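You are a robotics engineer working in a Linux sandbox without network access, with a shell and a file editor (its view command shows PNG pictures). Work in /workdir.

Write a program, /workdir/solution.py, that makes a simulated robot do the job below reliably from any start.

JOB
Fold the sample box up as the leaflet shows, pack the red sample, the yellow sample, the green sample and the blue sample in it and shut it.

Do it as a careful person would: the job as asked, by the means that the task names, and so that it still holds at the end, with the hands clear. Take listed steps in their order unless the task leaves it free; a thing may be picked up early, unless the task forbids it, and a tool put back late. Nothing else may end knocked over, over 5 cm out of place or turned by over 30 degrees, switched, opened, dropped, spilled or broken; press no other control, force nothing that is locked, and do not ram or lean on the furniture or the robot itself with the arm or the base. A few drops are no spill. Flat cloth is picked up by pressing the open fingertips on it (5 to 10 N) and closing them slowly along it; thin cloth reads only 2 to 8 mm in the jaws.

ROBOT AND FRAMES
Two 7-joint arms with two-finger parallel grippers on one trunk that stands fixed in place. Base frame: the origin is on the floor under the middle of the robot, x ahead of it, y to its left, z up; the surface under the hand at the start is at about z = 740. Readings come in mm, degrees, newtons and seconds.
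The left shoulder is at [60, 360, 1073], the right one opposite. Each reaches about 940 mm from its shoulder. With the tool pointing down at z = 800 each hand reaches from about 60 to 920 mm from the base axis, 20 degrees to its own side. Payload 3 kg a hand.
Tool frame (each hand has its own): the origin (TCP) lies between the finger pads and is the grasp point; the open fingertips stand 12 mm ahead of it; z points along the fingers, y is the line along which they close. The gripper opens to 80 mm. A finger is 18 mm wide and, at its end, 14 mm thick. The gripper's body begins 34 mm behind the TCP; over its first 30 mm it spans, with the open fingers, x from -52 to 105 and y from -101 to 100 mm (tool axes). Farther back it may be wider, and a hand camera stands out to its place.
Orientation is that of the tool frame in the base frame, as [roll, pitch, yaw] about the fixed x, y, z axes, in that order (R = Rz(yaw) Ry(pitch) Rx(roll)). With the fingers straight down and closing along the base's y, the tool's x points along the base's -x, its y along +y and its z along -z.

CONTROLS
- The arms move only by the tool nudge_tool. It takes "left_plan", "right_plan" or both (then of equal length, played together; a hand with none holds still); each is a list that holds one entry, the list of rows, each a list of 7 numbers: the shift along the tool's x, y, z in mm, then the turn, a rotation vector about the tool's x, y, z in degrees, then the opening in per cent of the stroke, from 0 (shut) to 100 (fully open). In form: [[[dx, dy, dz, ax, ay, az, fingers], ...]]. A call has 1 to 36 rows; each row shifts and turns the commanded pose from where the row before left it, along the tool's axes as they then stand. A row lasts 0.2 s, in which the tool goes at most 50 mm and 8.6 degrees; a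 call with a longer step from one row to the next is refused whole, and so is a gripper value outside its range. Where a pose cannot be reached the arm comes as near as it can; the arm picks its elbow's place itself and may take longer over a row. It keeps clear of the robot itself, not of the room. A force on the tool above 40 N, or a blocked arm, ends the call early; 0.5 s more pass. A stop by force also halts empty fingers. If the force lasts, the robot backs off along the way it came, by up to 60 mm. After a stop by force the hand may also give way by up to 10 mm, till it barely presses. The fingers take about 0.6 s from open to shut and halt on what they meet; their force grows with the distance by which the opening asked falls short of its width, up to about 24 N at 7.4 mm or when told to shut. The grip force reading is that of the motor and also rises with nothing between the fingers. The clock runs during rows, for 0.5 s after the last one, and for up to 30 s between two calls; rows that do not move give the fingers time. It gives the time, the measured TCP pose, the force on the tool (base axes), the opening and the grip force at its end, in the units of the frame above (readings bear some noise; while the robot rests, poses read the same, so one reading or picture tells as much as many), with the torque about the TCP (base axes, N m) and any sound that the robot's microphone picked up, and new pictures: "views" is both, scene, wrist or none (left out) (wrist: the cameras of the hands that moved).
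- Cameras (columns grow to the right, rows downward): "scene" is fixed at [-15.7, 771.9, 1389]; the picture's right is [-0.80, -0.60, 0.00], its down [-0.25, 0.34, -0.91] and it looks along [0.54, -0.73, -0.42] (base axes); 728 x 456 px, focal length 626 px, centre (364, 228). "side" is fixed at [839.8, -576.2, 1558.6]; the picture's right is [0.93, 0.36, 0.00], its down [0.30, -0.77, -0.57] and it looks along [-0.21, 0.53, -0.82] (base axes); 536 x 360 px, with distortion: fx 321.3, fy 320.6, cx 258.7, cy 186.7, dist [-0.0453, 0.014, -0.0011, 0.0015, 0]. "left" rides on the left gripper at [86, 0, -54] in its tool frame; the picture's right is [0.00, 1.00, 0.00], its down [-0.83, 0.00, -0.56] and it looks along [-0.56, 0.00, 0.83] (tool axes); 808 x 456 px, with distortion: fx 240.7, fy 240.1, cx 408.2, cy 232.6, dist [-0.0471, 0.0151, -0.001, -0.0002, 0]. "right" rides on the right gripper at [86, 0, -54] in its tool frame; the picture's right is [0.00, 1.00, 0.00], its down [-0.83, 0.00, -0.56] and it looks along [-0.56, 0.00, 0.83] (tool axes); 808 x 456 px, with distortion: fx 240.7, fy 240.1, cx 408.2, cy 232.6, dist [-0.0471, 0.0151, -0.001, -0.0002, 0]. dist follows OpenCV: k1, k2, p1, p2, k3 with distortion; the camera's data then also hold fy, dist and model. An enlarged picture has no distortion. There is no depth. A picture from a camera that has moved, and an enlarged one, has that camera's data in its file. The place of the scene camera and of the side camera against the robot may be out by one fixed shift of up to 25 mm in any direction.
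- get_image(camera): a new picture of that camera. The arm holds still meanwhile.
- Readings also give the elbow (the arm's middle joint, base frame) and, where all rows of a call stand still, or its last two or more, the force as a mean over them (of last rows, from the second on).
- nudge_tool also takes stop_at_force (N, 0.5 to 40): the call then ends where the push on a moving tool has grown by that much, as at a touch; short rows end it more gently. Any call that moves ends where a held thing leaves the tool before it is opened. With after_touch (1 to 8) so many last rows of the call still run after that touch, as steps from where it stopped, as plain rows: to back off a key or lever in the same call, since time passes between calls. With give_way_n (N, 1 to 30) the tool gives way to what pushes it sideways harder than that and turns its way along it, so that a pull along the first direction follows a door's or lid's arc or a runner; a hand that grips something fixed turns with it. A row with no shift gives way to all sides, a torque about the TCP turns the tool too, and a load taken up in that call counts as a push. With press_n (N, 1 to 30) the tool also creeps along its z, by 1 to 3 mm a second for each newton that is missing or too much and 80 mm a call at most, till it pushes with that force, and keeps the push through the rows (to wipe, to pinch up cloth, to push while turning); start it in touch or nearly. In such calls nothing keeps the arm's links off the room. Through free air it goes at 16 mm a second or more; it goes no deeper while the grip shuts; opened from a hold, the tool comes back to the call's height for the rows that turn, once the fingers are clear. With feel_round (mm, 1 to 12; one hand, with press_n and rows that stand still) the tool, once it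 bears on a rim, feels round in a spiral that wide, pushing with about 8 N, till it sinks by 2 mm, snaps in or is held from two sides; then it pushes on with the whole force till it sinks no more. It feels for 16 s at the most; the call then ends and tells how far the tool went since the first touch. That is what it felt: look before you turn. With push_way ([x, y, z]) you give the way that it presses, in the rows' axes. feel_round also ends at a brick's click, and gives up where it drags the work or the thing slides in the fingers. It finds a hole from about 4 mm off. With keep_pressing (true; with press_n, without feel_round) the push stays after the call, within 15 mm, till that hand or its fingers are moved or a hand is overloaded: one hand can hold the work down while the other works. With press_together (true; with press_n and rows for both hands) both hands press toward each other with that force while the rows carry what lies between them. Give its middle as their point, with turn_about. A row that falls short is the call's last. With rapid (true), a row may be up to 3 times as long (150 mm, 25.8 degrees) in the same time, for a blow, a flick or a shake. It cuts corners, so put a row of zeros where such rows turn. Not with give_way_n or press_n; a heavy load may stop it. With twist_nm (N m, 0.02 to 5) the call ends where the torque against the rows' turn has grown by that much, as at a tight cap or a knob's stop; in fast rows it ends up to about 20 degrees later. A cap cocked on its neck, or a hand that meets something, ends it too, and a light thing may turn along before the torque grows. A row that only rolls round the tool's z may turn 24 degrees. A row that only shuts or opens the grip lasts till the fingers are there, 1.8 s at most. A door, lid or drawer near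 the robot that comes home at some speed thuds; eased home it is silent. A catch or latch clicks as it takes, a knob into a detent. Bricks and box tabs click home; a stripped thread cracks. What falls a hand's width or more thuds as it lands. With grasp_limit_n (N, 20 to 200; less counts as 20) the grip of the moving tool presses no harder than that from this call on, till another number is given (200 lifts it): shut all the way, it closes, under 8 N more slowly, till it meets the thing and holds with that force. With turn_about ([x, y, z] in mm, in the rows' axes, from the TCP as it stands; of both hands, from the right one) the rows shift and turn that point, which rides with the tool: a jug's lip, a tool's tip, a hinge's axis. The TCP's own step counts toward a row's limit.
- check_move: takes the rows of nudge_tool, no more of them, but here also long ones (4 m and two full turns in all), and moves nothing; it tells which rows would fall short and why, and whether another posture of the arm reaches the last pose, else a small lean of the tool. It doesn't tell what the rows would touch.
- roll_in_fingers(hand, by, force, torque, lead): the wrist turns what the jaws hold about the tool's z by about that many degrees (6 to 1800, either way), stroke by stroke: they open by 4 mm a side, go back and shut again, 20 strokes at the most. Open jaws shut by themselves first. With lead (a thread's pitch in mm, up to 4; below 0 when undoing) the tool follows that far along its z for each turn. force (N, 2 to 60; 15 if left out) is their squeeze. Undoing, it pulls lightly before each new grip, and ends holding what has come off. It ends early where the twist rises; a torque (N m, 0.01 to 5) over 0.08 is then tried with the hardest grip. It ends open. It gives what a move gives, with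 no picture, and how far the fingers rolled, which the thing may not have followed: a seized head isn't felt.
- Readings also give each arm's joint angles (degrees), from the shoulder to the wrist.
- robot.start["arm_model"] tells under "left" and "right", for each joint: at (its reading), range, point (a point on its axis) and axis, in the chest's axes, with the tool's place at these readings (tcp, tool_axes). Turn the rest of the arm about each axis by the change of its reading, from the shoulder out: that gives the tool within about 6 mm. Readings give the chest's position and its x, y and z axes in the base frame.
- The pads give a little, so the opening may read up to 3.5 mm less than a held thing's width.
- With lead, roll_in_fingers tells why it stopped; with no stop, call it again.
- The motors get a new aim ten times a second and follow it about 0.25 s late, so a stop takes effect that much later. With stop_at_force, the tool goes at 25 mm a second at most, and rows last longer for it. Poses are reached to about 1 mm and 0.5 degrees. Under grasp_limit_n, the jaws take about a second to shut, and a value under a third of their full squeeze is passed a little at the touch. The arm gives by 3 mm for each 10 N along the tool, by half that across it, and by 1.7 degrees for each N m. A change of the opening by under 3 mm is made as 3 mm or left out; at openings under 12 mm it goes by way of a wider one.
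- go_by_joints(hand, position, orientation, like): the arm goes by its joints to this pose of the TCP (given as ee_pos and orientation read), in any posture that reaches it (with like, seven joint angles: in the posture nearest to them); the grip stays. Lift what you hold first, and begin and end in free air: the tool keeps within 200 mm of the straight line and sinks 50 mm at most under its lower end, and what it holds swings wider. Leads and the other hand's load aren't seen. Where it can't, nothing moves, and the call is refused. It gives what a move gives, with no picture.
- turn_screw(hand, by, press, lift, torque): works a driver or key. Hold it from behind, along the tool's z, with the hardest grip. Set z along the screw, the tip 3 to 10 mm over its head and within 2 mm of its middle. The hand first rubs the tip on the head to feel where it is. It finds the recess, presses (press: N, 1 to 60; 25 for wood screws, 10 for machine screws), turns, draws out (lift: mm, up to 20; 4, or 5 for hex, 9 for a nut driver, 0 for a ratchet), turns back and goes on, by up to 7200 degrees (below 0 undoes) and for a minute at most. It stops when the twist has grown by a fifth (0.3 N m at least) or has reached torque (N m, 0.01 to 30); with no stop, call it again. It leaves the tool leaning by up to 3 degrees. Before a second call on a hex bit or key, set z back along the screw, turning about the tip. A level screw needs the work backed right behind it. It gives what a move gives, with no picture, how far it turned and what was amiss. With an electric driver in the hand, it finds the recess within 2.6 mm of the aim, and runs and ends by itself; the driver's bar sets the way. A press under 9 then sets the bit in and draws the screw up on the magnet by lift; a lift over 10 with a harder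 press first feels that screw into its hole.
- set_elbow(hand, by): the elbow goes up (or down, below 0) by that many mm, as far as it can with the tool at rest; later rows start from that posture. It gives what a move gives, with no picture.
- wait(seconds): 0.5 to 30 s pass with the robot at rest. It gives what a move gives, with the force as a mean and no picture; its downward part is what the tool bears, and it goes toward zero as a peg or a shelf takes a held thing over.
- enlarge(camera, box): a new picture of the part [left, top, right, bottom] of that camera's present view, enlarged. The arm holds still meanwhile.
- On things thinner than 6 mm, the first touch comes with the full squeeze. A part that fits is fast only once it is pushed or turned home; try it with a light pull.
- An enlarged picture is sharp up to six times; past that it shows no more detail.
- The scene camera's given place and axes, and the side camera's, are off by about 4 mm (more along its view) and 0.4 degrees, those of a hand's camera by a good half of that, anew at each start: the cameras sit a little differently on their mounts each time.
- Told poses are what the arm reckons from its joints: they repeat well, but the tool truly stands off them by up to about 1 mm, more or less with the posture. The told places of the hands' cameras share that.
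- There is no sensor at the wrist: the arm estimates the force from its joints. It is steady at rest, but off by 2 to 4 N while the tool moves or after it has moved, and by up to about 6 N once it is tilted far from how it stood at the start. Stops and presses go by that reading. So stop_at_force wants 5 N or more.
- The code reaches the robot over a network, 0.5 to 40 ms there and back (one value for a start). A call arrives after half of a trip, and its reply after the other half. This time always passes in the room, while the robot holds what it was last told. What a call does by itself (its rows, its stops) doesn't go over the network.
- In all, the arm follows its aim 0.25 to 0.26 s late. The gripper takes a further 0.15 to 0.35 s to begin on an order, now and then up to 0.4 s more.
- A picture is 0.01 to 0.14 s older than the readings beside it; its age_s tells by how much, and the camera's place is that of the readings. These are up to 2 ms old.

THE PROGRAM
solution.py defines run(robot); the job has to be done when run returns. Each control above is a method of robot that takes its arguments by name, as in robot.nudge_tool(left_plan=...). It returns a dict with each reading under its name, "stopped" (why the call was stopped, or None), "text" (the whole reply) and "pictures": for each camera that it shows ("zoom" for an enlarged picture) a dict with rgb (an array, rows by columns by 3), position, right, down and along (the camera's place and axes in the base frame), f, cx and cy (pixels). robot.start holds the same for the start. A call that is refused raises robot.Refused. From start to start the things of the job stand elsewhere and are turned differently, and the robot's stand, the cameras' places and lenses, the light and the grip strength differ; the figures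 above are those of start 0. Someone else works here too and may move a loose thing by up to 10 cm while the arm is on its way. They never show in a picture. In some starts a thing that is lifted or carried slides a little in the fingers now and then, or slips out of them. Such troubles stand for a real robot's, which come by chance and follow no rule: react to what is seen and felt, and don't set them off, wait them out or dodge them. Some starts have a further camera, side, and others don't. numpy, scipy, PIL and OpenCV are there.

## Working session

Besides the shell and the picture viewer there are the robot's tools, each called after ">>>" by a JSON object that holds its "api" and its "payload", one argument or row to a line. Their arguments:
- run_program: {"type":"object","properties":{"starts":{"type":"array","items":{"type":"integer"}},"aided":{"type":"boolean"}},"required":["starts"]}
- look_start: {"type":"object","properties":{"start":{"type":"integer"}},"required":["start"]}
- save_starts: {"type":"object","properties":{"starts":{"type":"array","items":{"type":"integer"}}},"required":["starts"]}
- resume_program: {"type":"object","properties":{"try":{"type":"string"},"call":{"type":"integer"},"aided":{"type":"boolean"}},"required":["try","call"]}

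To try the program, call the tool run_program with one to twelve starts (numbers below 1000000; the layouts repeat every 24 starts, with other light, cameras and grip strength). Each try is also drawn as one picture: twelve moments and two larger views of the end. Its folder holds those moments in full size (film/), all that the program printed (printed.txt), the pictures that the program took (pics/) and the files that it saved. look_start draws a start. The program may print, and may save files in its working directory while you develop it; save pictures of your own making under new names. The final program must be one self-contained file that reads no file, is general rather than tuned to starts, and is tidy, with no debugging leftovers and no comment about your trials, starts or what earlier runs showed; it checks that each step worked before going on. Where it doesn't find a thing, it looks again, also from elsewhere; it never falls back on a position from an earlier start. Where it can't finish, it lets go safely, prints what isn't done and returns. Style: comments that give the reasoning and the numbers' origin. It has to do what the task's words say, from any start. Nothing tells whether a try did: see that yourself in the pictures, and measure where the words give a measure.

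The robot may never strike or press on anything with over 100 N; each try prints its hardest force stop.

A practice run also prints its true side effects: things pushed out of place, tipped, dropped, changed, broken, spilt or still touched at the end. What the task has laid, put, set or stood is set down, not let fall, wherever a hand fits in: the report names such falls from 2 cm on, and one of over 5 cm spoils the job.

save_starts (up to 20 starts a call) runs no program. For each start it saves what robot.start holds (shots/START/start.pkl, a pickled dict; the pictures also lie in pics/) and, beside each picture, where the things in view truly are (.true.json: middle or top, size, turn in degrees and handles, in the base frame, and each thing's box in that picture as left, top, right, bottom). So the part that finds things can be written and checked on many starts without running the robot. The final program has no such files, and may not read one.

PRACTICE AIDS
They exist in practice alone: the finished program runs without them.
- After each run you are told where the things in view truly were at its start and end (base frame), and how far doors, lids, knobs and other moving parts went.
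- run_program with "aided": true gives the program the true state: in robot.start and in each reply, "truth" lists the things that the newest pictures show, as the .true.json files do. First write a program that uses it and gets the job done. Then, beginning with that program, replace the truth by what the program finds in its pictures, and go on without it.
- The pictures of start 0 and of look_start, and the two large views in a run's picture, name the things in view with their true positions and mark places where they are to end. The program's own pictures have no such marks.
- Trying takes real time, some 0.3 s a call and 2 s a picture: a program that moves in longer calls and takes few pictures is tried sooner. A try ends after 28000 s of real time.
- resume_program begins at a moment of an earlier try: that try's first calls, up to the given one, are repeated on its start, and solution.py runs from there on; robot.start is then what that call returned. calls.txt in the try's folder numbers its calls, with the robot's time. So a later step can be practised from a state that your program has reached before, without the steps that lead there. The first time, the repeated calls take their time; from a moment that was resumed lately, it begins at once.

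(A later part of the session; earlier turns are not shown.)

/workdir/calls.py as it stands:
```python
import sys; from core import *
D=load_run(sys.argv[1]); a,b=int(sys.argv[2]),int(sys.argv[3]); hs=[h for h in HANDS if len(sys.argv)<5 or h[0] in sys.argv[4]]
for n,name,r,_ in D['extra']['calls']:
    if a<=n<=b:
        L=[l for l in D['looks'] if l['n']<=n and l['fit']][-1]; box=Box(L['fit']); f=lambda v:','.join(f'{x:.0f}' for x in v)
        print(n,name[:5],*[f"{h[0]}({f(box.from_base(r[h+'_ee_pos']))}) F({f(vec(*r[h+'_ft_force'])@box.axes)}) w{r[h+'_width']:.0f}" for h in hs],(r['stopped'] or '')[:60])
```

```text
truly, at the start (base frame, mm): sample box middle [714.0, -124.0, 741.0], turned -179.0 degrees; red sample middle [554.0, 130.0, 755.0], turned -1.0 degrees; sample box inside top [714.0, -125.0, 743.0], turned -179.0 degrees; yellow sample middle [894.0, 59.0, 755.0], turned -73.0 degrees; green sample middle [542.0, 24.0, 755.0], turned 91.0 degrees; blue sample middle [835.0, 68.0, 755.0], turned 79.0 degrees; piston needle middle [397.0, 210.0, 772.0], turned 90.0 degrees; piston needle middle [397.0, 260.0, 772.0], turned 90.0 degrees; piston needle middle [397.0, 310.0, 772.0], turned 90.0 degrees; sample box right back ear middle [603.0, -220.0, 741.0], turned to 0.0 degrees (shut 90.0, open 0.0); valve spring middle [349.0, 210.0, 760.0], turned 90.0 degrees; sample box right lid wing middle [615.0, -312.0, 741.0], turned to 0.0 degrees (shut 90.0, open 0.0); valve spring middle [349.0, 260.0, 760.0], turned 90.0 degrees; needle stand middle [373.0, 260.0, 757.0], turned -90.0 degrees; valve spring middle [349.0, 310.0, 760.0], turned 90.0 degrees; blue bonnet middle [413.0, 390.0, 770.0], turned 90.0 degrees
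truly, at the end (base frame, mm): sample box middle [602.0, -165.0, 741.0], turned -180.0 degrees; red sample middle [644.0, -188.0, 758.0], turned 0.0 degrees; sample box inside top [602.0, -167.0, 743.0], turned -180.0 degrees; yellow sample middle [644.0, -143.0, 758.0], turned 180.0 degrees; green sample middle [561.0, -188.0, 758.0], turned 0.0 degrees; blue sample middle [563.0, -143.0, 758.0], turned -180.0 degrees; sample box lid middle [602.0, -172.0, 786.0], turned to 93.3 degrees (shut 90.0, open 0.0); sample box back wall middle [602.0, -238.0, 764.0], turned to 87.3 degrees (shut 90.0, open 0.0); sample box right back ear middle [536.0, -234.0, 764.0], turned to 89.7 degrees (shut 90.0, open 0.0); sample box right lid wing middle [516.0, -170.0, 769.0], turned to 93.7 degrees (shut 90.0, open 0.0); sample box wall top middle [602.0, -97.0, 787.0], turned to 86.1 degrees (shut 90.0, open 0.0); sample box right side middle [511.0, -166.0, 764.0], turned to 89.7 degrees (shut 90.0, open 0.0); sample box left back ear middle [668.0, -234.0, 764.0], turned to 89.4 degrees (shut 90.0, open 0.0); sample box lid flap middle [602.0, -105.0, 767.0], turned to 86.3 degrees (shut 90.0, open 0.0); sample box left lid wing middle [687.0, -169.0, 769.0], turned to 96.8 degrees (shut 90.0, open 0.0); sample box inner wall middle [602.0, -101.0, 765.0], turned to 93.0 degrees (shut 90.0, open 0.0)
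truly, parts that move: sample box right back ear turns from 90 (shut) to 0 (open) degrees: 0 at the start, -38.9 to 170.4 on the way, 89.7 at the end; sample box right lid wing turns from 90 (shut) to 0 (open) degrees: 0 at the start, 0 to 157.9 on the way, 93.7 at the end; sample box lid turns from 90 (shut) to 0 (open) degrees: -0 at the start, -6.4 to 93.3 on the way, 93.3 at the end; sample box back wall turns from 90 (shut) to 0 (open) degrees: -0 at the start, -0.3 to 90.6 on the way, 87.3 at the end; sample box right side turns from 90 (shut) to 0 (open) degrees: 0 at the start, -0.2 to 149.3 on the way, 89.7 at the end; sample box right front ear turns from 90 (shut) to 0 (open) degrees: -0 at the start, -39 to 154.6 on the way, 89.6 at the end; sample box lid flap turns from 90 (shut) to 0 (open) degrees: 0 at the start, 0 to 130.8 on the way, 86.3 at the end; sample box left back ear turns from 90 (shut) to 0 (open) degrees: 0 at the start, -61.6 to 164.1 on the way, 89.4 at the end

start 163: the program ran to its end; ended at 1504 s after 707 calls; force stops 0; side effects: none; picture: runs/098_start163/film.png
truly, at the start (base frame, mm): sample box middle [735.0, -196.0, 741.0], turned -179.0 degrees; red sample middle [679.0, 60.0, 755.0], turned -126.0 degrees; sample box inside top [735.0, -198.0, 743.0], turned -179.0 degrees; yellow sample middle [595.0, 102.0, 755.0], turned -72.0 degrees; green sample middle [831.0, 23.0, 755.0], turned -108.0 degrees; blue sample middle [783.0, 118.0, 755.0], turned 85.0 degrees; piston needle middle [447.0, 260.0, 772.0], turned 90.0 degrees; piston needle middle [447.0, 310.0, 772.0], turned 90.0 degrees; leaflet middle [787.0, 460.0, 873.0], turned -90.0 degrees; sample box right side middle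 [621.0, -198.0, 741.0], turned to 0.0 degrees (shut 90.0, open 0.0); sample box right back ear middle [622.0, -292.0, 741.0], turned to 0.0 degrees (shut 90.0, open 0.0); piston needle middle [447.0, 360.0, 772.0], turned 90.0 degrees; sample box right front ear middle [619.0, -101.0, 741.0], turned to -0.0 degrees (shut 90.0, open 0.0); valve spring middle [399.0, 260.0, 760.0], turned 90.0 degrees; needle stand middle [423.0, 310.0, 757.0], turned -90.0 degrees; sample box inner wall middle [732.0, -51.0, 741.0], turned to 0.0 degrees (shut 90.0, open 0.0)
truly, at the end (base frame, mm): sample box middle [620.0, -183.0, 741.0], turned 180.0 degrees; red sample middle [659.0, -209.0, 758.0], turned -180.0 degrees; sample box inside top [620.0, -184.0, 743.0], turned 180.0 degrees; yellow sample middle [653.0, -164.0, 758.0], turned 0.0 degrees; green sample middle [579.0, -207.0, 758.0], turned 180.0 degrees; blue sample middle [578.0, -160.0, 758.0], turned 0.0 degrees; sample box lid middle [620.0, -190.0, 784.0], turned to 95.0 degrees (shut 90.0, open 0.0); sample box back wall middle [619.0, -255.0, 764.0], turned to 87.5 degrees (shut 90.0, open 0.0); sample box right back ear middle [553.0, -251.0, 764.0], turned to 90.3 degrees (shut 90.0, open 0.0); sample box right lid wing middle [534.0, -187.0, 767.0], turned to 94.0 degrees (shut 90.0, open 0.0); sample box wall top middle [620.0, -114.0, 787.0], turned to 86.6 degrees (shut 90.0, open 0.0); sample box right side middle [528.0, -183.0, 764.0], turned to 90.0 degrees (shut 90.0, open 0.0); sample box left back ear middle [685.0, -251.0, 764.0], turned to 90.1 degrees (shut 90.0, open 0.0); sample box left lid wing middle [705.0, -188.0, 767.0], turned to 96.1 degrees (shut 90.0, open 0.0); sample box lid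 flap middle [620.0, -123.0, 763.0], turned to 84.6 degrees (shut 90.0, open 0.0); sample box inner wall middle [620.0, -118.0, 765.0], turned to 92.5 degrees (shut 90.0, open 0.0)
truly, parts that move: sample box right side turns from 90 (shut) to 0 (open) degrees: 0 at the start, -0.4 to 150.6 on the way, 90 at the end; sample box right back ear turns from 90 (shut) to 0 (open) degrees: 0 at the start, -44.3 to 168.4 on the way, 90.3 at the end; sample box right front ear turns from 90 (shut) to 0 (open) degrees: -0 at the start, -44.4 to 154 on the way, 89.6 at the end; sample box inner wall turns from 90 (shut) to 0 (open) degrees: 0 at the start, -1.1 to 108.5 on the way, 92.5 at the end; sample box right lid wing turns from 90 (shut) to 0 (open) degrees: 0 at the start, 0 to 158.3 on the way, 94 at the end; sample box back wall turns from 90 (shut) to 0 (open) degrees: -0 at the start, -1.1 to 90.6 on the way, 87.5 at the end; sample box lid turns from 90 (shut) to 0 (open) degrees: -0 at the start, -3.3 to 95 on the way, 95 at the end; sample box left back ear turns from 90 (shut) to 0 (open) degrees: 0 at the start, -42.4 to 166.3 on the way, 90.1 at the end

start 164: the program ran to its end; ended at 1476 s after 714 calls; force stops 0; side effects: none; picture: runs/098_start164/film.png
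truly, at the start (base frame, mm): sample box middle [707.0, -303.0, 741.0], turned 176.0 degrees; red sample middle [565.0, -110.0, 755.0], turned -170.0 degrees; sample box inside top [706.0, -305.0, 743.0], turned 176.0 degrees; yellow sample middle [817.0, -70.0, 755.0], turned 14.0 degrees; green sample middle [649.0, -30.0, 755.0], turned -170.0 degrees; blue sample middle [753.0, 34.0, 755.0], turned -39.0 degrees; paint strainer middle [333.0, 460.0, 766.0], turned 90.0 degrees; sample box right back ear middle [586.0, -388.0, 741.0], turned to 0.0 degrees (shut 90.0, open 0.0); sample box right side middle [593.0, -294.0, 741.0], turned to 0.0 degrees (shut 90.0, open 0.0); sample box right lid wing middle [588.0, -481.0, 741.0], turned to 0.0 degrees (shut 90.0, open 0.0); sample box back wall middle [699.0, -397.0, 741.0], turned to -0.0 degrees (shut 90.0, open 0.0); sample box right front ear middle [600.0, -198.0, 741.0], turned to -0.0 degrees (shut 90.0, open 0.0); valve seat middle [333.0, 343.0, 752.0], turned 90.0 degrees; sample box lid middle [692.0, -486.0, 741.0], turned to -0.0 degrees (shut 90.0, open 0.0); blue bonnet middle [413.0, 290.0, 770.0], turned 90.0 degrees; sample box lid flap middle [686.0, -570.0, 741.0], turned to 0.0 degrees (shut 90.0, open 0.0)
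truly, at the end (base frame, mm): sample box middle [600.0, -229.0, 741.0], turned 180.0 degrees; red sample middle [637.0, -252.0, 758.0], turned 0.0 degrees; sample box inside top [600.0, -230.0, 743.0], turned 180.0 degrees; yellow sample middle [642.0, -207.0, 758.0], turned 0.0 degrees; green sample middle [564.0, -252.0, 758.0], turned 180.0 degrees; blue sample middle [561.0, -207.0, 758.0], turned -1.0 degrees; sample box lid middle [600.0, -236.0, 785.0], turned to 94.2 degrees (shut 90.0, open 0.0); sample box back wall middle [599.0, -301.0, 764.0], turned to 87.3 degrees (shut 90.0, open 0.0); sample box right back ear middle [533.0, -297.0, 764.0], turned to 89.4 degrees (shut 90.0, open 0.0); sample box right lid wing middle [514.0, -233.0, 768.0], turned to 95.4 degrees (shut 90.0, open 0.0); sample box wall top middle [600.0, -160.0, 787.0], turned to 87.0 degrees (shut 90.0, open 0.0); sample box left back ear middle [665.0, -297.0, 764.0], turned to 89.4 degrees (shut 90.0, open 0.0); sample box right side middle [508.0, -228.0, 764.0], turned to 90.3 degrees (shut 90.0, open 0.0); sample box left lid wing middle [685.0, -234.0, 768.0], turned to 94.9 degrees (shut 90.0, open 0.0); sample box lid flap middle [600.0, -168.0, 765.0], turned to 85.5 degrees (shut 90.0, open 0.0); sample box inner wall middle [600.0, -164.0, 765.0], turned to 92.1 degrees (shut 90.0, open 0.0)
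truly, parts that move: sample box right back ear turns from 90 (shut) to 0 (open) degrees: 0 at the start, -65.4 to 165 on the way, 89.4 at the end; sample box right side turns from 90 (shut) to 0 (open) degrees: 0 at the start, -0.4 to 156.6 on the way, 90.3 at the end; sample box right lid wing turns from 90 (shut) to 0 (open) degrees: 0 at the start, 0 to 160.6 on the way, 95.4 at the end; sample box back wall turns from 90 (shut) to 0 (open) degrees: -0 at the start, -0.8 to 90.6 on the way, 87.3 at the end; sample box right front ear turns from 90 (shut) to 0 (open) degrees: -0 at the start, -65.4 to 152.6 on the way, 89.6 at the end; sample box lid turns from 90 (shut) to 0 (open) degrees: -0 at the start, -2.7 to 94.2 on the way, 94.2 at the end; sample box lid flap turns from 90 (shut) to 0 (open) degrees: 0 at the start, 0 to 125.8 on the way, 85.5 at the end; sample box front wall turns from 90 (shut) to 0 (open) degrees: -0 at the start, -0 to 90.6 on the way, 89.4 at the end
```

```bash
cd /workdir; for r in runs/098_*; do echo "== $r"; grep -v '^\s*$' $r/printed.txt | grep -v '^>>\|look2 ok\|unwind\|hand gap\|left the tool\|^END\|heard: click\|The box is folded' | cut -c1-190; done
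```

```text
== runs/098_start144
   edge504 ends -580 132
   right cost0 askew0 aside0 lean0 open50 (564,62)->(638,-206,180)
   off [-2.9  0.4 14.7] 0 tilt 0 BW45 |597,-183,0 y0 t0
   left cost1 askew0 aside0 lean10 open50 (806,83)->(638,-162,0)
   off [-2.6  1.4 14.7] 0 tilt 0 BW45 |597,-183,0 y0 t0
   right cost1 askew0 aside0 lean10 open50 (736,70)->(562,-207,0)
   off [-0.9 -0.  14.7] 0 tilt 0 BW45 |597,-183,0 y0 t0
   left cost0 askew0 aside0 lean0 open50 (659,139)->(561,-163,0)
   off [-0.5  0.9 14.7] 0 tilt 0 BW45 |597,-183,0 y0 t0
#602 look1 NONE 90/205 2s d(2.7,-1.1,0.3) NS86/90 FBE96/92 FWG99/95
== runs/098_start146
   edge504 ends -680 32
   left cost0 askew0 aside0 lean0 open50 (595,-89)->(619,7,0)
   off [ 1.   0.  14.9] 0 tilt 0  |629,-302,1 y16 t0
raising a side: the finger has slipped off the card's edge
   right cost3 askew20 aside0 lean0 open60 (558,10)->(529,-23,60)
   off [ 2.   2.  14.9] 0 tilt 0  |598,-227,0 y0 t0
   right cost0 askew0 aside0 lean0 open50 (531,-22)->(637,-251,0)
   off [ 1.8 -0.9 14.9] 0 tilt 0 BW45 |598,-227,0 y0 t0
   right cost0 askew0 aside0 lean0 open50 (619,7)->(637,-208,0)
   off [-5.5 -1.2 14.9] 0 tilt 0 BW45 |598,-227,0 y0 t0
   right cost0 askew0 aside0 lean0 open38 (772,-119)->(561,-252,180)
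   off [-1.5  0.5 14.9] 0 tilt 0 BW45 |598,-227,0 y0 t0
   right cost5 askew-20 aside0 lean20 open60 (850,-87)->(799,-128,0)
   off [ 3.   0.  14.9] -1 tilt 0  |598,-227,0 y0 t0
   right cost1 askew0 aside0 lean10 open50 (803,-128)->(557,-208,0)
   off [-0.4  0.3 14.9] 0 tilt 0 BW45 |598,-227,0 y0 t0
#729 look1 NONE 90/226 2s d(1.3,-1.3,0.2) NS85/91
== runs/098_start148
   edge552 ends -476 236
   right cost0 askew0 aside0 lean0 open50 (603,109)->(658,-174,180)
   off [-2.2 -0.9 14.4] -1 tilt 0 BW45 |619,-152,0 y0 t0
   left cost0 askew0 aside0 lean0 open50 (763,139)->(658,-130,180)
   off [-0.3 -2.8 14.4] 0 tilt 0 BW45 |619,-152,0 y0 t0
   left cost0 askew0 aside0 lean0 open50 (631,213)->(582,-174,180)
#611 look1 NONE 84/174 2s d(1.3,0.9,-0.0) NS86/90 FWG98/94
#616 look1 NONE 85/173 6s d(1.3,0.9,-0.0) NS86/90 FWG98/94
   off [-0.3 -0.9 14.4] 0 tilt 0 BW45 |619,-152,0 y0 t0
   left cost10 askew-30 aside0 lean46 open60 (920,168)->(712,61,0)
   off [10.   0.  14.4] 3 tilt 0  |619,-152,0 y0 t0
   left cost0 askew0 aside0 lean0 open50 (722,61)->(583,-131,-0)
   off [-3.7 -2.5 14.4] 0 tilt 0 BW45 |619,-152,0 y0 t0
#687 look1 NONE 83/211 3s d(1.3,0.5,-0.0) NS86/90 FWG98/94
== runs/098_start149
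   edge552 ends -532 180
   left cost3 askew0 aside0 lean30 open50 (829,-6)->(757,-25,210)
   off [ 0.  2. 15.] 0 tilt 0  |619,-174,0 y0 t0
   right cost0 askew0 aside0 lean0 open50 (758,-24)->(657,-199,-0)
   off [-4.2  0.1 15. ] 0 tilt 0 BW45 |619,-174,0 y0 t0
   left cost1 askew0 aside0 lean10 open50 (729,58)->(658,-155,180)
   off [ 4.2  2.5 15. ] -1 tilt 0 BW45 |619,-174,0 y0 t0
   left cost5 askew40 aside0 lean0 open60 (730,161)->(667,125,0)
   off [-16.   4.  15.] -2 tilt 0  |619,-174,0 y0 t0
   left cost0 askew0 aside0 lean0 open50 (654,127)->(579,-199,-0)
   off [ 2.8  2.3 15. ] -1 tilt 0 BW45 |619,-174,0 y0 t0
   left cost8 E askew0 aside0 lean20 open80 (843,89)->(727,35,180)
   off [ 0.  4. 15.] 0 tilt 0  |619,-174,0 y0 t0
   left cost0 askew0 aside0 lean0 open50 (727,37)->(577,-156,-0)
   off [ 2.5  2.5 15. ] -1 tilt 0 BW45 |619,-174,0 y0 t0
#715 look1 NONE 87/210 4s d(0.6,-3.2,-0.3) NS85/90 FWG100/95
== runs/098_start150
   edge504 ends -680 32
   left cost0 askew0 aside0 lean0 open50 (640,-72)->(709,-38,150)
   off [-5.   2.  14.7] 0 tilt 0  |663,-309,1 y-15 t0
   right cost0 askew0 aside0 lean0 open50 (536,-84)->(784,-83,120)
   off [-1.   1.  14.7] 0 tilt 0  |663,-309,1 y-15 t0
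   right cost0 askew0 aside0 lean0 open50 (543,29)->(638,-249,1)
   off [-2.8 -1.5 14.7] -1 tilt 0 BW45 |598,-227,0 y0 t0
   right cost5 askew-40 aside0 lean0 open60 (631,20)->(619,7,0)
   off [15.  -1.  14.7] -1 tilt 0  |598,-227,0 y0 t0
   right cost0 askew0 aside0 lean0 open50 (633,6)->(637,-205,1)
   off [ 0.7 -1.6 14.7] -1 tilt 0 BW45 |598,-227,0 y0 t0
   right cost0 askew0 aside0 lean0 open50 (785,-85)->(562,-250,181)
   off [-1.7 -0.8 14.7] -1 tilt 0 BW45 |598,-227,0 y0 t0
   left cost0 askew0 aside0 lean0 open50 (707,-38)->(561,-206,181)
   off [-5.1  0.5 14.7] -1 tilt 0 BW45 |598,-227,0 y0 t0
#692 look1 NONE 105/236 2s d(1.8,0.1,0.6) NS85/90
== runs/098_start152
   edge504 ends -580 132
   right cost0 askew0 aside0 lean0 open50 (590,-15)->(574,32,30)
   off [ 3.   2.  14.7] 0 tilt 0  |650,-245,1 y11 t0
   right cost1 askew0 aside0 lean10 open38 (658,95)->(638,-221,0)
   off [ 3.7 -1.5 14.7] 0 tilt 0 BW45 |600,-197,0 y0 t0
   right cost0 askew0 aside0 lean0 open50 (668,29)->(638,-177,0)
   off [ 2.9 -0.4 14.7] 0 tilt 0 BW45 |600,-197,0 y0 t0
   right cost0 askew0 aside0 lean0 open50 (752,-16)->(562,-221,0)
   off [ 3.8 -0.4 14.7] 0 tilt 0 BW45 |600,-197,0 y0 t0
   left cost14 askew-40 aside-24 lean39 open80 (871,38)->(754,-13,30)
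   off [10.   7.  14.7] 2 tilt 0  |600,-197,0 y0 t0
   left cost1 askew0 aside0 lean10 open50 (763,-6)->(562,-177,0)
   off [ 1.9  0.7 14.7] 0 tilt 0 BW45 |600,-197,0 y0 t0
#668 look1 NONE 94/223 3s d(0.5,-1.3,0.1) NS85/90 FWG99/96
== runs/098_start154
   edge504 ends -628 80
   right cost0 askew0 aside0 lean0 open50 (540,-43)->(529,25,60)
   off [ 1.   3.  15.2] 0 tilt 0  |651,-215,1 y-4 t0
   right cost1 askew0 aside0 lean0 open50 (590,55)->(604,55,180)
   off [ 0.  -2.  15.2] 0 tilt 0  |598,-206,0 y0 t0
   right cost0 askew0 aside0 lean0 open50 (605,53)->(637,-231,1)
   off [-2.4  0.9 15.2] -1 tilt 0 BW45 |598,-206,0 y0 t0
   right cost0 askew0 aside0 lean0 open50 (530,26)->(637,-187,1)
   off [ 1.1 -0.5 15.2] -1 tilt 0 BW45 |598,-206,0 y0 t0
   right cost8 E askew0 aside0 lean20 open80 (695,89)->(619,40,120)
   off [ 0.   0.  15.2] 0 tilt 0  |598,-206,0 y0 t0
   right cost0 askew0 aside0 lean0 open50 (620,39)->(562,-232,181)
   off [-0.6  0.7 15.2] -1 tilt 0 BW45 |598,-206,0 y0 t0
   left cost0 askew0 aside0 lean0 open50 (702,20)->(561,-187,181)
   off [-2.4  0.3 15.2] -1 tilt 0 BW45 |598,-206,0 y0 t0
#662 look1 NONE 87/209 2s d(1.4,-2.4,0.5) NS85/90 FWG100/96
== runs/098_start156
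   edge504 ends -676 36
   right cost0 askew0 aside0 lean0 open38 (638,-43)->(619,11,0)
   off [ 46. -45.  15.] 75 tilt 0  |665,-275,1 y-2 t0
   right cost0 askew0 aside0 lean0 open50 (665,-34)->(619,11,0)
   off [-1.  0. 15.] 0 tilt 0  |665,-275,1 y-2 t0
   right cost1 askew0 aside0 lean0 open50 (569,-58)->(799,-94,330)
   off [-1. -2. 15.] -1 tilt 0  |665,-275,1 y-2 t0
  #297 TXT ['stopped in row 11 (right hand): the force on the tool passed its limit at 51 N (the readings are from after the stop); the commanded pose is now the measured one']
raising the front wall: stopped in row 11 (right hand): the force on the tool passed its limit at 51 N (the readings are from after the stop); the commanded pose is now the measured one
#369 look1 ok 110/115 1s d(-0.4,0.1,0.1) 
   right cost1 askew0 aside0 lean10 open50 (798,-94)->(639,-248,181)
   off [-1.7 -0.4 15. ] -1 tilt 0 BW45 |599,-225,0 y0 t0
   right cost15 askew-50 aside-24 lean39 open80 (893,-138)->(574,-79,330)
   off [14. -8. 15.] 5 tilt 0 BW45 |599,-225,0 y0 t0
   right cost0 askew0 aside0 lean0 open50 (588,-86)->(638,-204,181)
   off [-3.9 -0.3 15. ] 0 tilt 0 BW45 |599,-225,0 y0 t0
   right cost0 askew0 aside0 lean0 open50 (618,12)->(562,-249,1)
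   off [-0.5 -0.  15. ] -1 tilt 0 BW45 |599,-225,0 y0 t0
   right cost0 askew0 aside0 lean0 open50 (739,-35)->(558,-205,181)
   off [ 0.1  0.9 15. ] 0 tilt 0 BW45 |599,-225,0 y0 t0
#716 look1 NONE 88/210 2s d(1.5,0.1,0.9) NS85/90 WT88/85 FWG101/96
== runs/098_start157
   edge552 ends -676 36
   right cost0 askew0 aside0 lean0 open50 (633,-23)->(622,11,0)
   off [ 1.   1.  14.8] 0 tilt 0  |686,-272,1 y-11 t0
   right cost0 askew0 aside0 lean0 open50 (770,-56)->(772,-49,150)
   off [-35.   -9.   14.8] -85 tilt 0  |686,-272,1 y-11 t0
   right cost0 askew0 aside0 lean0 open50 (737,-58)->(757,-49,150)
   off [ 0.   1.  14.8] 0 tilt 0  |686,-272,1 y-11 t0
   right cost0 askew0 aside0 lean0 open50 (623,13)->(658,-249,0)
   off [-1.   0.1 14.8] 0 tilt 0 BW45 |619,-227,0 y0 t0
   right cost0 askew0 aside0 lean0 open50 (760,-48)->(658,-206,180)
   off [ 1.7  1.5 14.8] 0 tilt 0 BW45 |619,-226,0 y0 t0
   right cost8 E askew0 aside0 lean20 open80 (839,-104)->(802,-139,60)
   off [ 2.  -1.  14.8] 1 tilt 0 BW45 |619,-226,0 y0 t0
   right cost0 askew0 aside0 lean0 open50 (804,-138)->(580,-249,0)
   off [ 1.8  0.3 14.8] 0 tilt 0 BW45 |619,-226,0 y0 t0
   right cost0 askew0 aside0 lean0 open50 (711,37)->(582,-205,0)
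   off [-1.2 -0.  14.8] 0 tilt 0 BW45 |619,-226,0 y0 t0
#696 look1 NONE 90/212 4s d(1.1,-0.4,0.1) NS86/90 FWG99/95
== runs/098_start160
   edge504 ends -580 132
   right cost0 askew0 aside0 lean0 open50 (542,23)->(544,47,30)
   off [ 2.   1.  14.4] 0 tilt 0  |715,-123,1 y1 t0
#68 see yellow d(-37.2,-37.0,51) tilt0 1s
#131 see yellow d(-43.4,-41.9,52) tilt0 1s
   right cost0 askew0 aside0 lean0 open50 (552,129)->(637,-188,0)
   off [ 5.7 -0.3 14.4] 0 tilt 0 BW45 |600,-165,0 y0 t0
   left cost8 E askew0 aside0 lean20 open80 (834,67)->(739,2,120)
   off [ 2.   1.  14.4] -1 tilt 0  |600,-165,0 y0 t0
   left cost15 askew50 aside24 lean39 open80 (895,58)->(619,17,30)
  #586 TXT ['the left wrist leant on something, up to 4 N']
   off [-12.   -3.   14.4] -8 tilt 0  |600,-165,0 y0 t0
   right cost0 askew0 aside0 lean0 open38 (606,13)->(638,-144,0)
   off [ 4.3 -0.2 14.4] 0 tilt 0 BW45 |600,-165,0 y0 t0
   left cost0 askew0 aside0 lean0 open50 (543,47)->(562,-188,0)
   off [-2.7  0.3 14.4] 0 tilt 0 BW45 |600,-165,0 y0 t0
   right cost0 askew0 aside0 lean0 open50 (739,1)->(561,-144,180)
#669 look1 NONE 53/96 3s d(-0.8,-0.1,0.3) NS85/89
   off [ 0.9  0.3 14.4] 0 tilt 0 BW45 |600,-165,0 y0 t0
#690 look1 NONE 106/226 2s d(-0.5,-0.2,0.3) NS84/89
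== runs/098_start163
   edge552 ends -528 184
   right cost0 askew0 aside0 lean0 open50 (678,58)->(656,-207,0)
   off [ 1.6 -0.8 15. ] 0 tilt 0 BW44 |619,-184,0 y0 t0
   right cost0 askew0 aside0 lean0 open50 (595,101)->(656,-163,180)
   off [-4.2 -2.9 15. ] 0 tilt 0 BW44 |619,-184,0 y0 t0
   right cost8 askew-30 aside0 lean32 open60 (830,20)->(757,-21,330)
   off [12.  0. 15.] 11 tilt 0  |619,-184,0 y0 t0
   right cost0 askew0 aside0 lean0 open50 (766,-22)->(580,-208,180)
   off [-2.2 -0.  15. ] 0 tilt 0 BW44 |619,-184,0 y0 t0
   left cost1 askew0 aside0 lean10 open50 (782,116)->(578,-163,0)
   off [-1.1  3.4 15. ] 0 tilt 0 BW44 |618,-182,0 y0 t0
#679 look1 NONE 107/225 3s d(-0.0,-1.1,-0.1) NS86/90
== runs/098_start164
   edge504 ends -680 32
   left cost0 askew0 aside0 lean0 open50 (649,-32)->(619,7,0)
   off [ 1.   2.  14.6] 0 tilt 0  |707,-303,0 y-4 t0
   left cost0 askew0 aside0 lean0 open50 (566,-112)->(709,-38,150)
   off [-5.   4.  14.6] 0 tilt 0  |707,-303,0 y-4 t0
#414 look1 NONE 60/120 2s d(1.4,-0.9,-0.3) NS86/90
   right cost0 askew0 aside0 lean0 open50 (706,-36)->(637,-252,180)
   off [-2.1  1.5 14.6] 0 tilt 0 BW45 |598,-226,0 y0 t0
   right cost1 askew0 aside0 lean10 open50 (818,-72)->(637,-208,-0)
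   off [ 2.7  1.8 14.6] 0 tilt 0 BW45 |598,-226,0 y0 t0
   right cost0 askew0 aside0 lean0 open50 (619,8)->(561,-251,-0)
   off [ 1.   1.  14.6] 0 tilt 0 BW45 |598,-226,0 y0 t0
   right cost12 askew-50 aside12 lean32 open80 (755,35)->(754,-23,90)
   off [-2.  12.  14.6] 3 tilt 0  |598,-226,0 y0 t0
   right cost0 askew0 aside0 lean0 open50 (753,-12)->(561,-207,180)
   off [-2.4  1.3 14.6] -1 tilt 0 BW45 |598,-226,0 y0 t0
#686 look1 NONE 104/209 4s d(1.4,-2.5,-0.4) NS85/90 FWG98/95
```

```bash
cd /workdir; cat spikes.py; python3 spikes.py 78 | cut -c1-210; python3 calls.py 098_start156 288 298 | cut -c1-170
```

```text
import sys,glob,re; from core import *
for d in sorted(glob.glob('/workdir/runs/*/data.pkl')):
    run=d.split('/')[-2]
    if int(run[:3])<int(sys.argv[1]): continue
    D=pickle.load(open(d,'rb')); C=D['extra'].get('calls',[]); f=lambda v:','.join(f'{x:.0f}' for x in v)
    for i,(n,name,r,_) in enumerate(C):
        s=r['stopped'] or ''
        if 'its limit' not in s or not i: continue
        h='left' if 'left hand' in s else 'right'; p=C[i-1][2]
        Ls=[l for l in D['looks'] if l['n']<=n and l['fit']]
        if not Ls: continue
        box=Box(Ls[-1]['fit']); st=[v[0] for k,v in D['points'].items() if k<n][-1:]
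        ax=Rotation.from_euler('xyz',p[h+'_orientation'],degrees=True).as_matrix()
        print(run,n,st and st[0][:22],h[0],re.search(r'at (\d+) N',s).group(1)+'N','row',re.search(r'row (\d+)',s) and re.search(r'row (\d+)',s).group(1),f"({f(box.from_base(p[h+'_ee_pos']))})->({f(box.from_base(r[h+'_ee_pos']))}) F({f(vec(*p[h+'_ft_force'])@box.axes)}) w{p[h+'_width']:.0f} lean{np.degrees(np.arccos(-ax[2,2])):.1f}")
079_start18 115 raise_side[1] l 40N row 2 (-29,51,16)->(-29,52,16) F(-6,5,24) w80 lean7.9
079_start20 382 roll_inner_wall r 40N row 3 (0,-124,15)->(1,-124,15) F(-7,-3,25) w80 lean0.2
079_start20 415 roll_inner_wall r 246N row 3 (1,-125,15)->(5,-125,15) F(-4,-1,28) w80 lean0.1
079_start3 455 bend_in_air['flap'] l 42N row 1 (3,22,16)->(3,21,16) F(-7,6,25) w80 lean7.9
079_start5 114 raise_side[1] l 40N row 2 (-28,53,16)->(-28,53,16) F(-4,6,25) w80 lean7.8
079_start5 328 roll_inner_wall r 396N row 5 (0,-125,15)->(1,-121,15) F(-8,-1,26) w80 lean0.0
079_start8 166 raise_side[-1] l 40N row 2 (27,51,16)->(25,51,17) F(3,2,22) w79 lean8.0
079_start8 415 roll_inner_wall l 42N row 4 (4,60,58)->(5,59,58) F(-9,11,28) w34 lean0.8
079_start8 444 roll_inner_wall l 44N row 2 (2,61,58)->(3,60,58) F(-11,13,36) w30 lean0.7
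079_start8 471 roll_inner_wall l 40N row 3 (0,69,56)->(1,68,57) F(-6,10,16) w37 lean0.8
079_start8 498 roll_inner_wall l 43N row 2 (4,61,58)->(5,61,57) F(-10,9,36) w29 lean0.8
079_start8 527 roll_inner_wall l 53N row 2 (4,64,57)->(5,63,57) F(-9,14,34) w28 lean0.7
081_start29 248 lift_inner_wall r 192N row 12 (0,-145,16)->(0,-146,16) F(-10,2,25) w80 lean7.7
081_start37 311 lift_inner_wall r 199N row 13 (1,-145,16)->(4,-146,16) F(-8,2,26) w80 lean7.4
082_start17 232 turn_blank r 40N row 3 (2,-86,18)->(2,-87,16) F(-0,0,1) w80 lean8.3
082_start19 266 turn_blank r 135N row 22 (1,-142,16)->(4,-142,16) F(-11,0,28) w45 lean7.7
082_start29 175 turn_blank r 142N row 21 (-1,-139,16)->(0,-139,16) F(-11,0,27) w80 lean7.3
082_start37 220 turn_blank r 375N row 13 (0,-141,16)->(-20,-132,39) F(-5,2,27) w80 lean7.6
082_start5 124 turn_blank r 52N row 36 (1,-142,15)->(1,-142,16) F(-7,0,28) w80 lean7.5
084_start54 330 raise_front r 40N row 19 (1,-50,16)->(2,-51,17) F(-5,-2,27) w30 lean5.7
084_start58 391 bend_in_air['flap'] l 40N row 1 (-0,20,16)->(0,18,16) F(-6,5,24) w79 lean8.1
084_start59 170 turn_ear[-1, -1] l 233N row 4 (-3,157,17)->(-5,152,14) F(-8,4,28) w50 lean13.6
089_start107 431 bend_in_air['flap'] l 41N row 1 (2,20,16)->(2,18,16) F(-7,3,25) w80 lean8.0
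089_start115 310 roll_inner_wall l 40N row 5 (-1,68,16)->(1,67,15) F(-1,-1,0) w9 lean0.2
089_start98 352 roll_inner_wall r 104N row 3 (0,-101,16)->(3,-103,16) F(-7,4,26) w80 lean11.9
091_start127 286 lift_inner_wall r 40N row 5 (-0,-95,16)->(1,-97,16) F(-8,-0,26) w80 lean7.5
091_start141 414 bend_in_air['flap'] l 40N row 1 (-2,22,16)->(-1,21,16) F(-6,5,26) w80 lean7.9
091_start142 396 roll_inner_wall l 44N row 2 (4,63,58)->(4,62,58) F(-8,13,34) w29 lean0.9
091_start142 422 roll_inner_wall l 42N row 1 (4,62,58)->(6,62,59) F(-9,14,33) w29 lean0.8
091_start142 466 roll_inner_wall l 43N row 5 (3,62,58)->(4,62,58) F(-7,12,25) w33 lean0.8
091_start142 492 roll_inner_wall l 45N row 2 (3,62,58)->(3,61,59) F(-10,13,34) w30 lean0.7
096_start142 309 roll_inner_wall l 40N row 3 (3,71,20)->(4,70,16) F(-1,-1,-1) w9 lean0.3
098_start156 297 raise_front r 51N row 11 (1,-51,16)->(2,-52,16) F(-6,1,25) w30 lean5.8
289 set_e l(-0,185,109) F(3,1,2) w0 r(-0,-54,110) F(0,0,2) w30 
290 nudge l(-0,185,109) F(3,1,2) w0 r(1,-51,55) F(-1,0,3) w30 
291 nudge l(-0,185,109) F(2,1,3) w0 r(-0,-53,17) F(0,0,3) w30 
292 nudge l(-1,185,110) F(2,1,3) w0 r(0,-52,16) F(-9,0,26) w30 
293 nudge l(-1,185,110) F(2,1,3) w0 r(1,-52,16) F(-9,0,26) w30 
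295 nudge l(0,186,55) F(0,1,2) w0 r(1,-51,16) F(-8,1,27) w30 
296 nudge l(-1,186,16) F(1,-0,5) w0 r(1,-51,16) F(-6,1,25) w30 
297 nudge l(1,168,46) F(2,1,3) w14 r(2,-52,16) F(-1,-1,3) w30 stopped in row 11 (right hand): the force on the tool passed
298 nudge l(1,168,46) F(2,1,3) w44 r(2,-52,16) F(-1,-1,3) w30 
```

```bash
cd /workdir; python3 calls.py 084_start59 160 173 | cut -c1-190; grep -v '^\s*$' runs/084_start59/printed.txt | sed -n 8,26p | cut -c1-200; grep -n 'def turn_ear' -A36 runs/084_start59/solution.py | grep -n 'hold_down\|furthest\|start'
```

```text
160 nudge l(1,155,56) F(-1,0,-1) w50 r(-99,-58,111) F(2,-1,1) w80 
161 nudge l(0,155,18) F(0,-1,0) w50 r(-99,-58,111) F(2,-1,0) w80 
162 nudge l(1,155,17) F(-5,2,19) w50 r(-99,-58,111) F(2,-1,1) w80 
163 nudge l(1,155,17) F(-8,4,28) w50 r(-99,-58,111) F(2,-1,1) w80 
164 nudge l(1,155,17) F(-8,4,28) w50 r(-100,-60,71) F(-1,-1,1) w80 
165 nudge l(1,155,17) F(-8,4,28) w50 r(-88,-49,72) F(-1,-1,0) w80 
167 nudge l(-4,157,17) F(-8,4,28) w50 r(-88,-49,71) F(0,0,-0) w80 
169 nudge l(-3,157,17) F(-8,4,28) w50 r(-88,-49,56) F(-1,0,1) w80 
170 nudge l(-5,152,14) F(-0,-1,3) w50 r(-87,-48,47) F(0,-0,0) w80 stopped in row 4 (left hand): the force on the tool passed i
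171 nudge l(-5,154,149) F(1,0,-0) w50 r(-88,-48,182) F(1,0,-0) w80 
172 nudge l(-5,213,149) F(-1,0,-0) w50 r(-87,-109,183) F(0,2,2) w80 
173 nudge l(-5,213,149) F(-1,-1,-0) w50 r(-88,-108,183) F(1,2,2) w80 
>> #66 turn_blank t=124 real=152
#89 look2 ok 688/690 0s d(1.5,2.4,-0.3) 
  #92 unwind right [-45. -11.  37.] -> [-9. -9.  1.] 
>> #98 raise_side[1] t=185 real=218
#127 look2 ok 700/700 0s d(2.5,2.4,0.2) FS88/88 FFE-22/-20 FBE-20/-20
>> #127 raise_side[-1] t=251 real=297
#156 look2 ok 681/682 3s d(1.7,1.9,-0.4) NS93/93 NFE-37/-37 NBE-37/-37
>> #156 turn_ear[-1, -1] t=322 real=381
turning an ear in: stopped in row 4 (left hand): the force on the tool passed its limit at 233 N (the readings are from after the stop); the commanded pose is now the measured one
  #175 unwind left [-34.  -6.  56.] -> [ 4. -4. 18.] 
#179 look2 ok 530/540 4s d(2.3,2.2,-0.1) NBE-25/-25
>> #179 drag_blank t=366 real=432
#196 look2 ok 631/641 0s d(2.4,2.2,-0.1) NBE-25/-25
>> #196 turn_blank t=400 real=461
  #220 unwind right [-37.  22.  55.] -> [-11.  15.  28.] 
#221 look2 ok 631/631 0s d(1.9,2.9,-0.6) NBE-25/-25
>> #221 turn_ear[-1, -1] t=445 real=511
#248 look2 ok 618/620 1s d(2.1,2.7,-0.6) NBE91/91
>> #248 turn_ear[1, -1] t=500 real=569
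18:1891-    start = -52  # 20 degrees beyond the furthest that an ear is splayed
19:1892-    rig.hover("right", (vec(s * 100, -60, 0), against(start)[1], 80), 110)
20:1893-    hold_down(rig, "left", -s * 48 * (t > 0), 162, tool(-90, 14, Y), opening=50)
22:1895-    come_over(rig, "right", against(start), 70)
23:1896-    rig.descend("right", against(start))
26:1899-    furthest = 154 if t > 0 else 168
27:1900-    rig.go("right", *sweep(against, start, furthest, 22), step=10)
29:1902-    rig.go("right", *sweep(against, furthest, 65, 7), step=15)
31:1904-    rig.box = rig.box.changed({name: 0.54 * furthest})
```

```bash
cd /workdir; cat guard.py | head -40; grep -h -B1 'hand gap' runs/098_*/printed.txt runs/091_*/printed.txt | grep -v '^--' | paste - - | awk '{print $3,$4,$(NF-2)}' | sort | uniq -c | sort -k2 | head -20; sed -n 1,60p src/65*
```

```text
import sys; sys.path.insert(0,'/workdir')
from armfk import *
def parts(h,r):
    P,A_,t,R=fk(h,r[h+'_joint angles']); w=P[4]; z=R[:,2]; f=unit(P[3]-w); s=1 if h=='right' else -1
    return (w+s*85*A_[5],w+s*75*A_[5]+130*f),[(w,t-207*z),(t-110*z,t-260*z),(t-65*z-70*R[:,1],t-65*z+70*R[:,1])],np.linalg.norm(w-SHOULDER[h])
def gd(r):
    a,b=parts('left',r),parts('right',r)
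    return min([segd(*a[0],*b[0])+8]+[segd(*x[0],*s)-(10 if i==2 else 0) for x,y in((a,b),(b,a)) for i,s in enumerate(y[1])]),a[2],b[2]
n=sys.argv[1] if len(sys.argv)>1 else sorted(glob.glob('/workdir/runs/*'))[-1].split('/')[-1][:3]
for d in sorted(glob.glob(f'/workdir/runs/{n}*/data.pkl')):
    D=pickle.load(open(d,'rb')); P=sorted(D['points']); C=D['extra']['calls']; out=[]
    for a,b in zip(P,P[1:]+[9999]):
        c=[(gd(r),r) for n_,_,r,_ in C if a<n_<=b]
        if not c: continue
        g=np.array([x[0] for x in c]); s=''
        if g[:,0].min()<125: s+=f' guard{g[:,0].min():.0f}'
        for i,h in ((1,'L'),(2,'R')):
            if g[:,i].max()>700: s+=f' {h}far{g[:,i].max():.0f}'
            if g[:,i].min()<310: s+=f' {h}near{g[:,i].min():.0f}'
        for h in HANDS:
            q=np.array([r[h+'_joint angles'] for _,r in c]); R=np.array(MODEL[h]['range']); m=np.minimum(q-R[:,0],R[:,1]-q).min(0)
            for j in np.where(m<6)[0]: s+=f' {h[0]}J{j+1}:{m[j]:.0f}'
        f=max(np.linalg.norm(r[h+'_ft_force']) for _,r in c for h in HANDS)
        if f>30: s+=f' F{f:.0f}'
        if s: out.append(f"{D['points'][a][0]}{s}")
    print(d.split('/')[-2],'; '.join(out))
      1 NONE 68/169 10
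      1 ['stopped in 4
      1 raise_back t=1020 -8
      1 raise_back t=1023 -8
      1 raise_back t=1028 -8
      1 raise_back t=1039 -8
      1 raise_back t=1040 -8
      2 raise_back t=1074 -8
      1 raise_back t=1078 -8
      1 raise_back t=1079 -8
      1 raise_back t=1097 -8
      1 raise_back t=1098 -8
      1 raise_back t=1099 -8
      1 raise_back t=1110 -8
      1 raise_back t=1111 -8
      1 raise_back t=1114 -8
      1 raise_back t=1125 -8
      1 raise_back t=1139 -8
      1 raise_back t=1142 -8
      1 raise_back t=1146 -8
# ---------------------------------------------------------------------------
# Planning how a sample is taken and where it is put
# ---------------------------------------------------------------------------

# Two rows of two. The 19 mm between the rows take a finger opened by 3 mm, and the
# rows keep clear of the inner wall (v = 64) and of the back ears.
SLOTS = {"red": (38, -23), "yellow": (38, 21), "green": (-38, -23), "blue": (-38, 21)}
LAST_RESORT = 25  # a cost above that of the most awkward grasp
WING_REACH = (595, 620)  # the box's x between which the right hand gets at both wings


class Grasp:
    """A way to take a sample, given in the sample's frame.

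    The hand may lean about its closing line (pitch) or a little across it (roll), grip
    off the middle, or come askew or aside, so that the closing jaws bring the sample into line.
    """

    def __init__(self, endwise, flipped, pitch, roll, offset, askew, aside):
        yaw = 90 * endwise + 180 * flipped
        self.axes = rot(Z, yaw) @ rot(Y, pitch) @ rot(X, roll) @ DOWN
        # The walls are straight up to 20 mm; an end is solid only at the arch above them.
        self.point = vec(0, offset, 24) if endwise else vec(offset, 0, 20)
        self.endwise, self.askew, self.aside = endwise, askew, aside
        self.size = SAMPLE_LENGTH if endwise else SAMPLE_WIDTH
        self.openings = (80,) if endwise or aside else (60,) if askew else (50, 38)
        # Only a plain grip with the palm nearly level fits into the box.
        self.packs = not (endwise or roll or offset or askew or aside) and abs(pitch) <= 10
        self.cost = (abs(pitch) + abs(askew)) / 10 + (abs(roll) + abs(aside)) / 5 + abs(offset) / 20 + 6 * endwise

    def held(self, sample):
        """The tool's pose with the sample in its jaws. Upside down, its arch lies low."""
        lower = 7 * (self.endwise and abs(wrap(sample.roll)) > 135)
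        return sample.to_base(self.point - lower * Z), sample.axes @ self.axes

    def before(self, sample):
        position, axes = self.held(sample)
        axes = rot(Z, self.askew) @ axes
        return position + self.aside * axes[:, 1] * (1, 1, 0), axes

    def fits(self):
        """Whether the palm and the open fingers miss the sample itself."""
        palm = lattice([-24, 0, 24], [-12, 0, 12], [-34]) @ self.axes.T + self.point
        position, axes = self.before(Sample((0, 0, 0), 0))
        pads = lattice([-9, 0, 9], [-0.5, 0.5], [-10, 0, TIP]) * (1, self.openings[0], 1) @ axes.T + position
        return (np.all((palm[:, 2] > SAMPLE_HEIGHT + 3) | (np.abs(palm[:, 0]) > SAMPLE_LENGTH / 2 + 3))
                and np.all(np.max(np.abs(pads[:, :2]) - (SAMPLE_LENGTH / 2, SAMPLE_WIDTH / 2), 1) > 3))


def make_grasps():
    pitches, rolls = range(-40, 41, 10), [-10, 0, 10]
    ways = np.vstack([
        lattice([0], [0, 1], pitches, rolls, [-18, 0, 18], range(-40, 41, 20), [0]),
        lattice([1], [0, 1], pitches, rolls, [-6, 0, 6], [0], [0]),
        # The arm reaches furthest with the hand leaning by 45 degrees, and by a sample's very end.
        lattice([0], [0, 1], [-46, -39, -32, 32, 39, 46], [-6, 0, 6], [-30, 30], range(-60, 61, 10),
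                range(-24, 25, 12))])
    return sorted((g for g in (Grasp(*way) for way in ways) if g.fits()), key=lambda g: g.cost)
```

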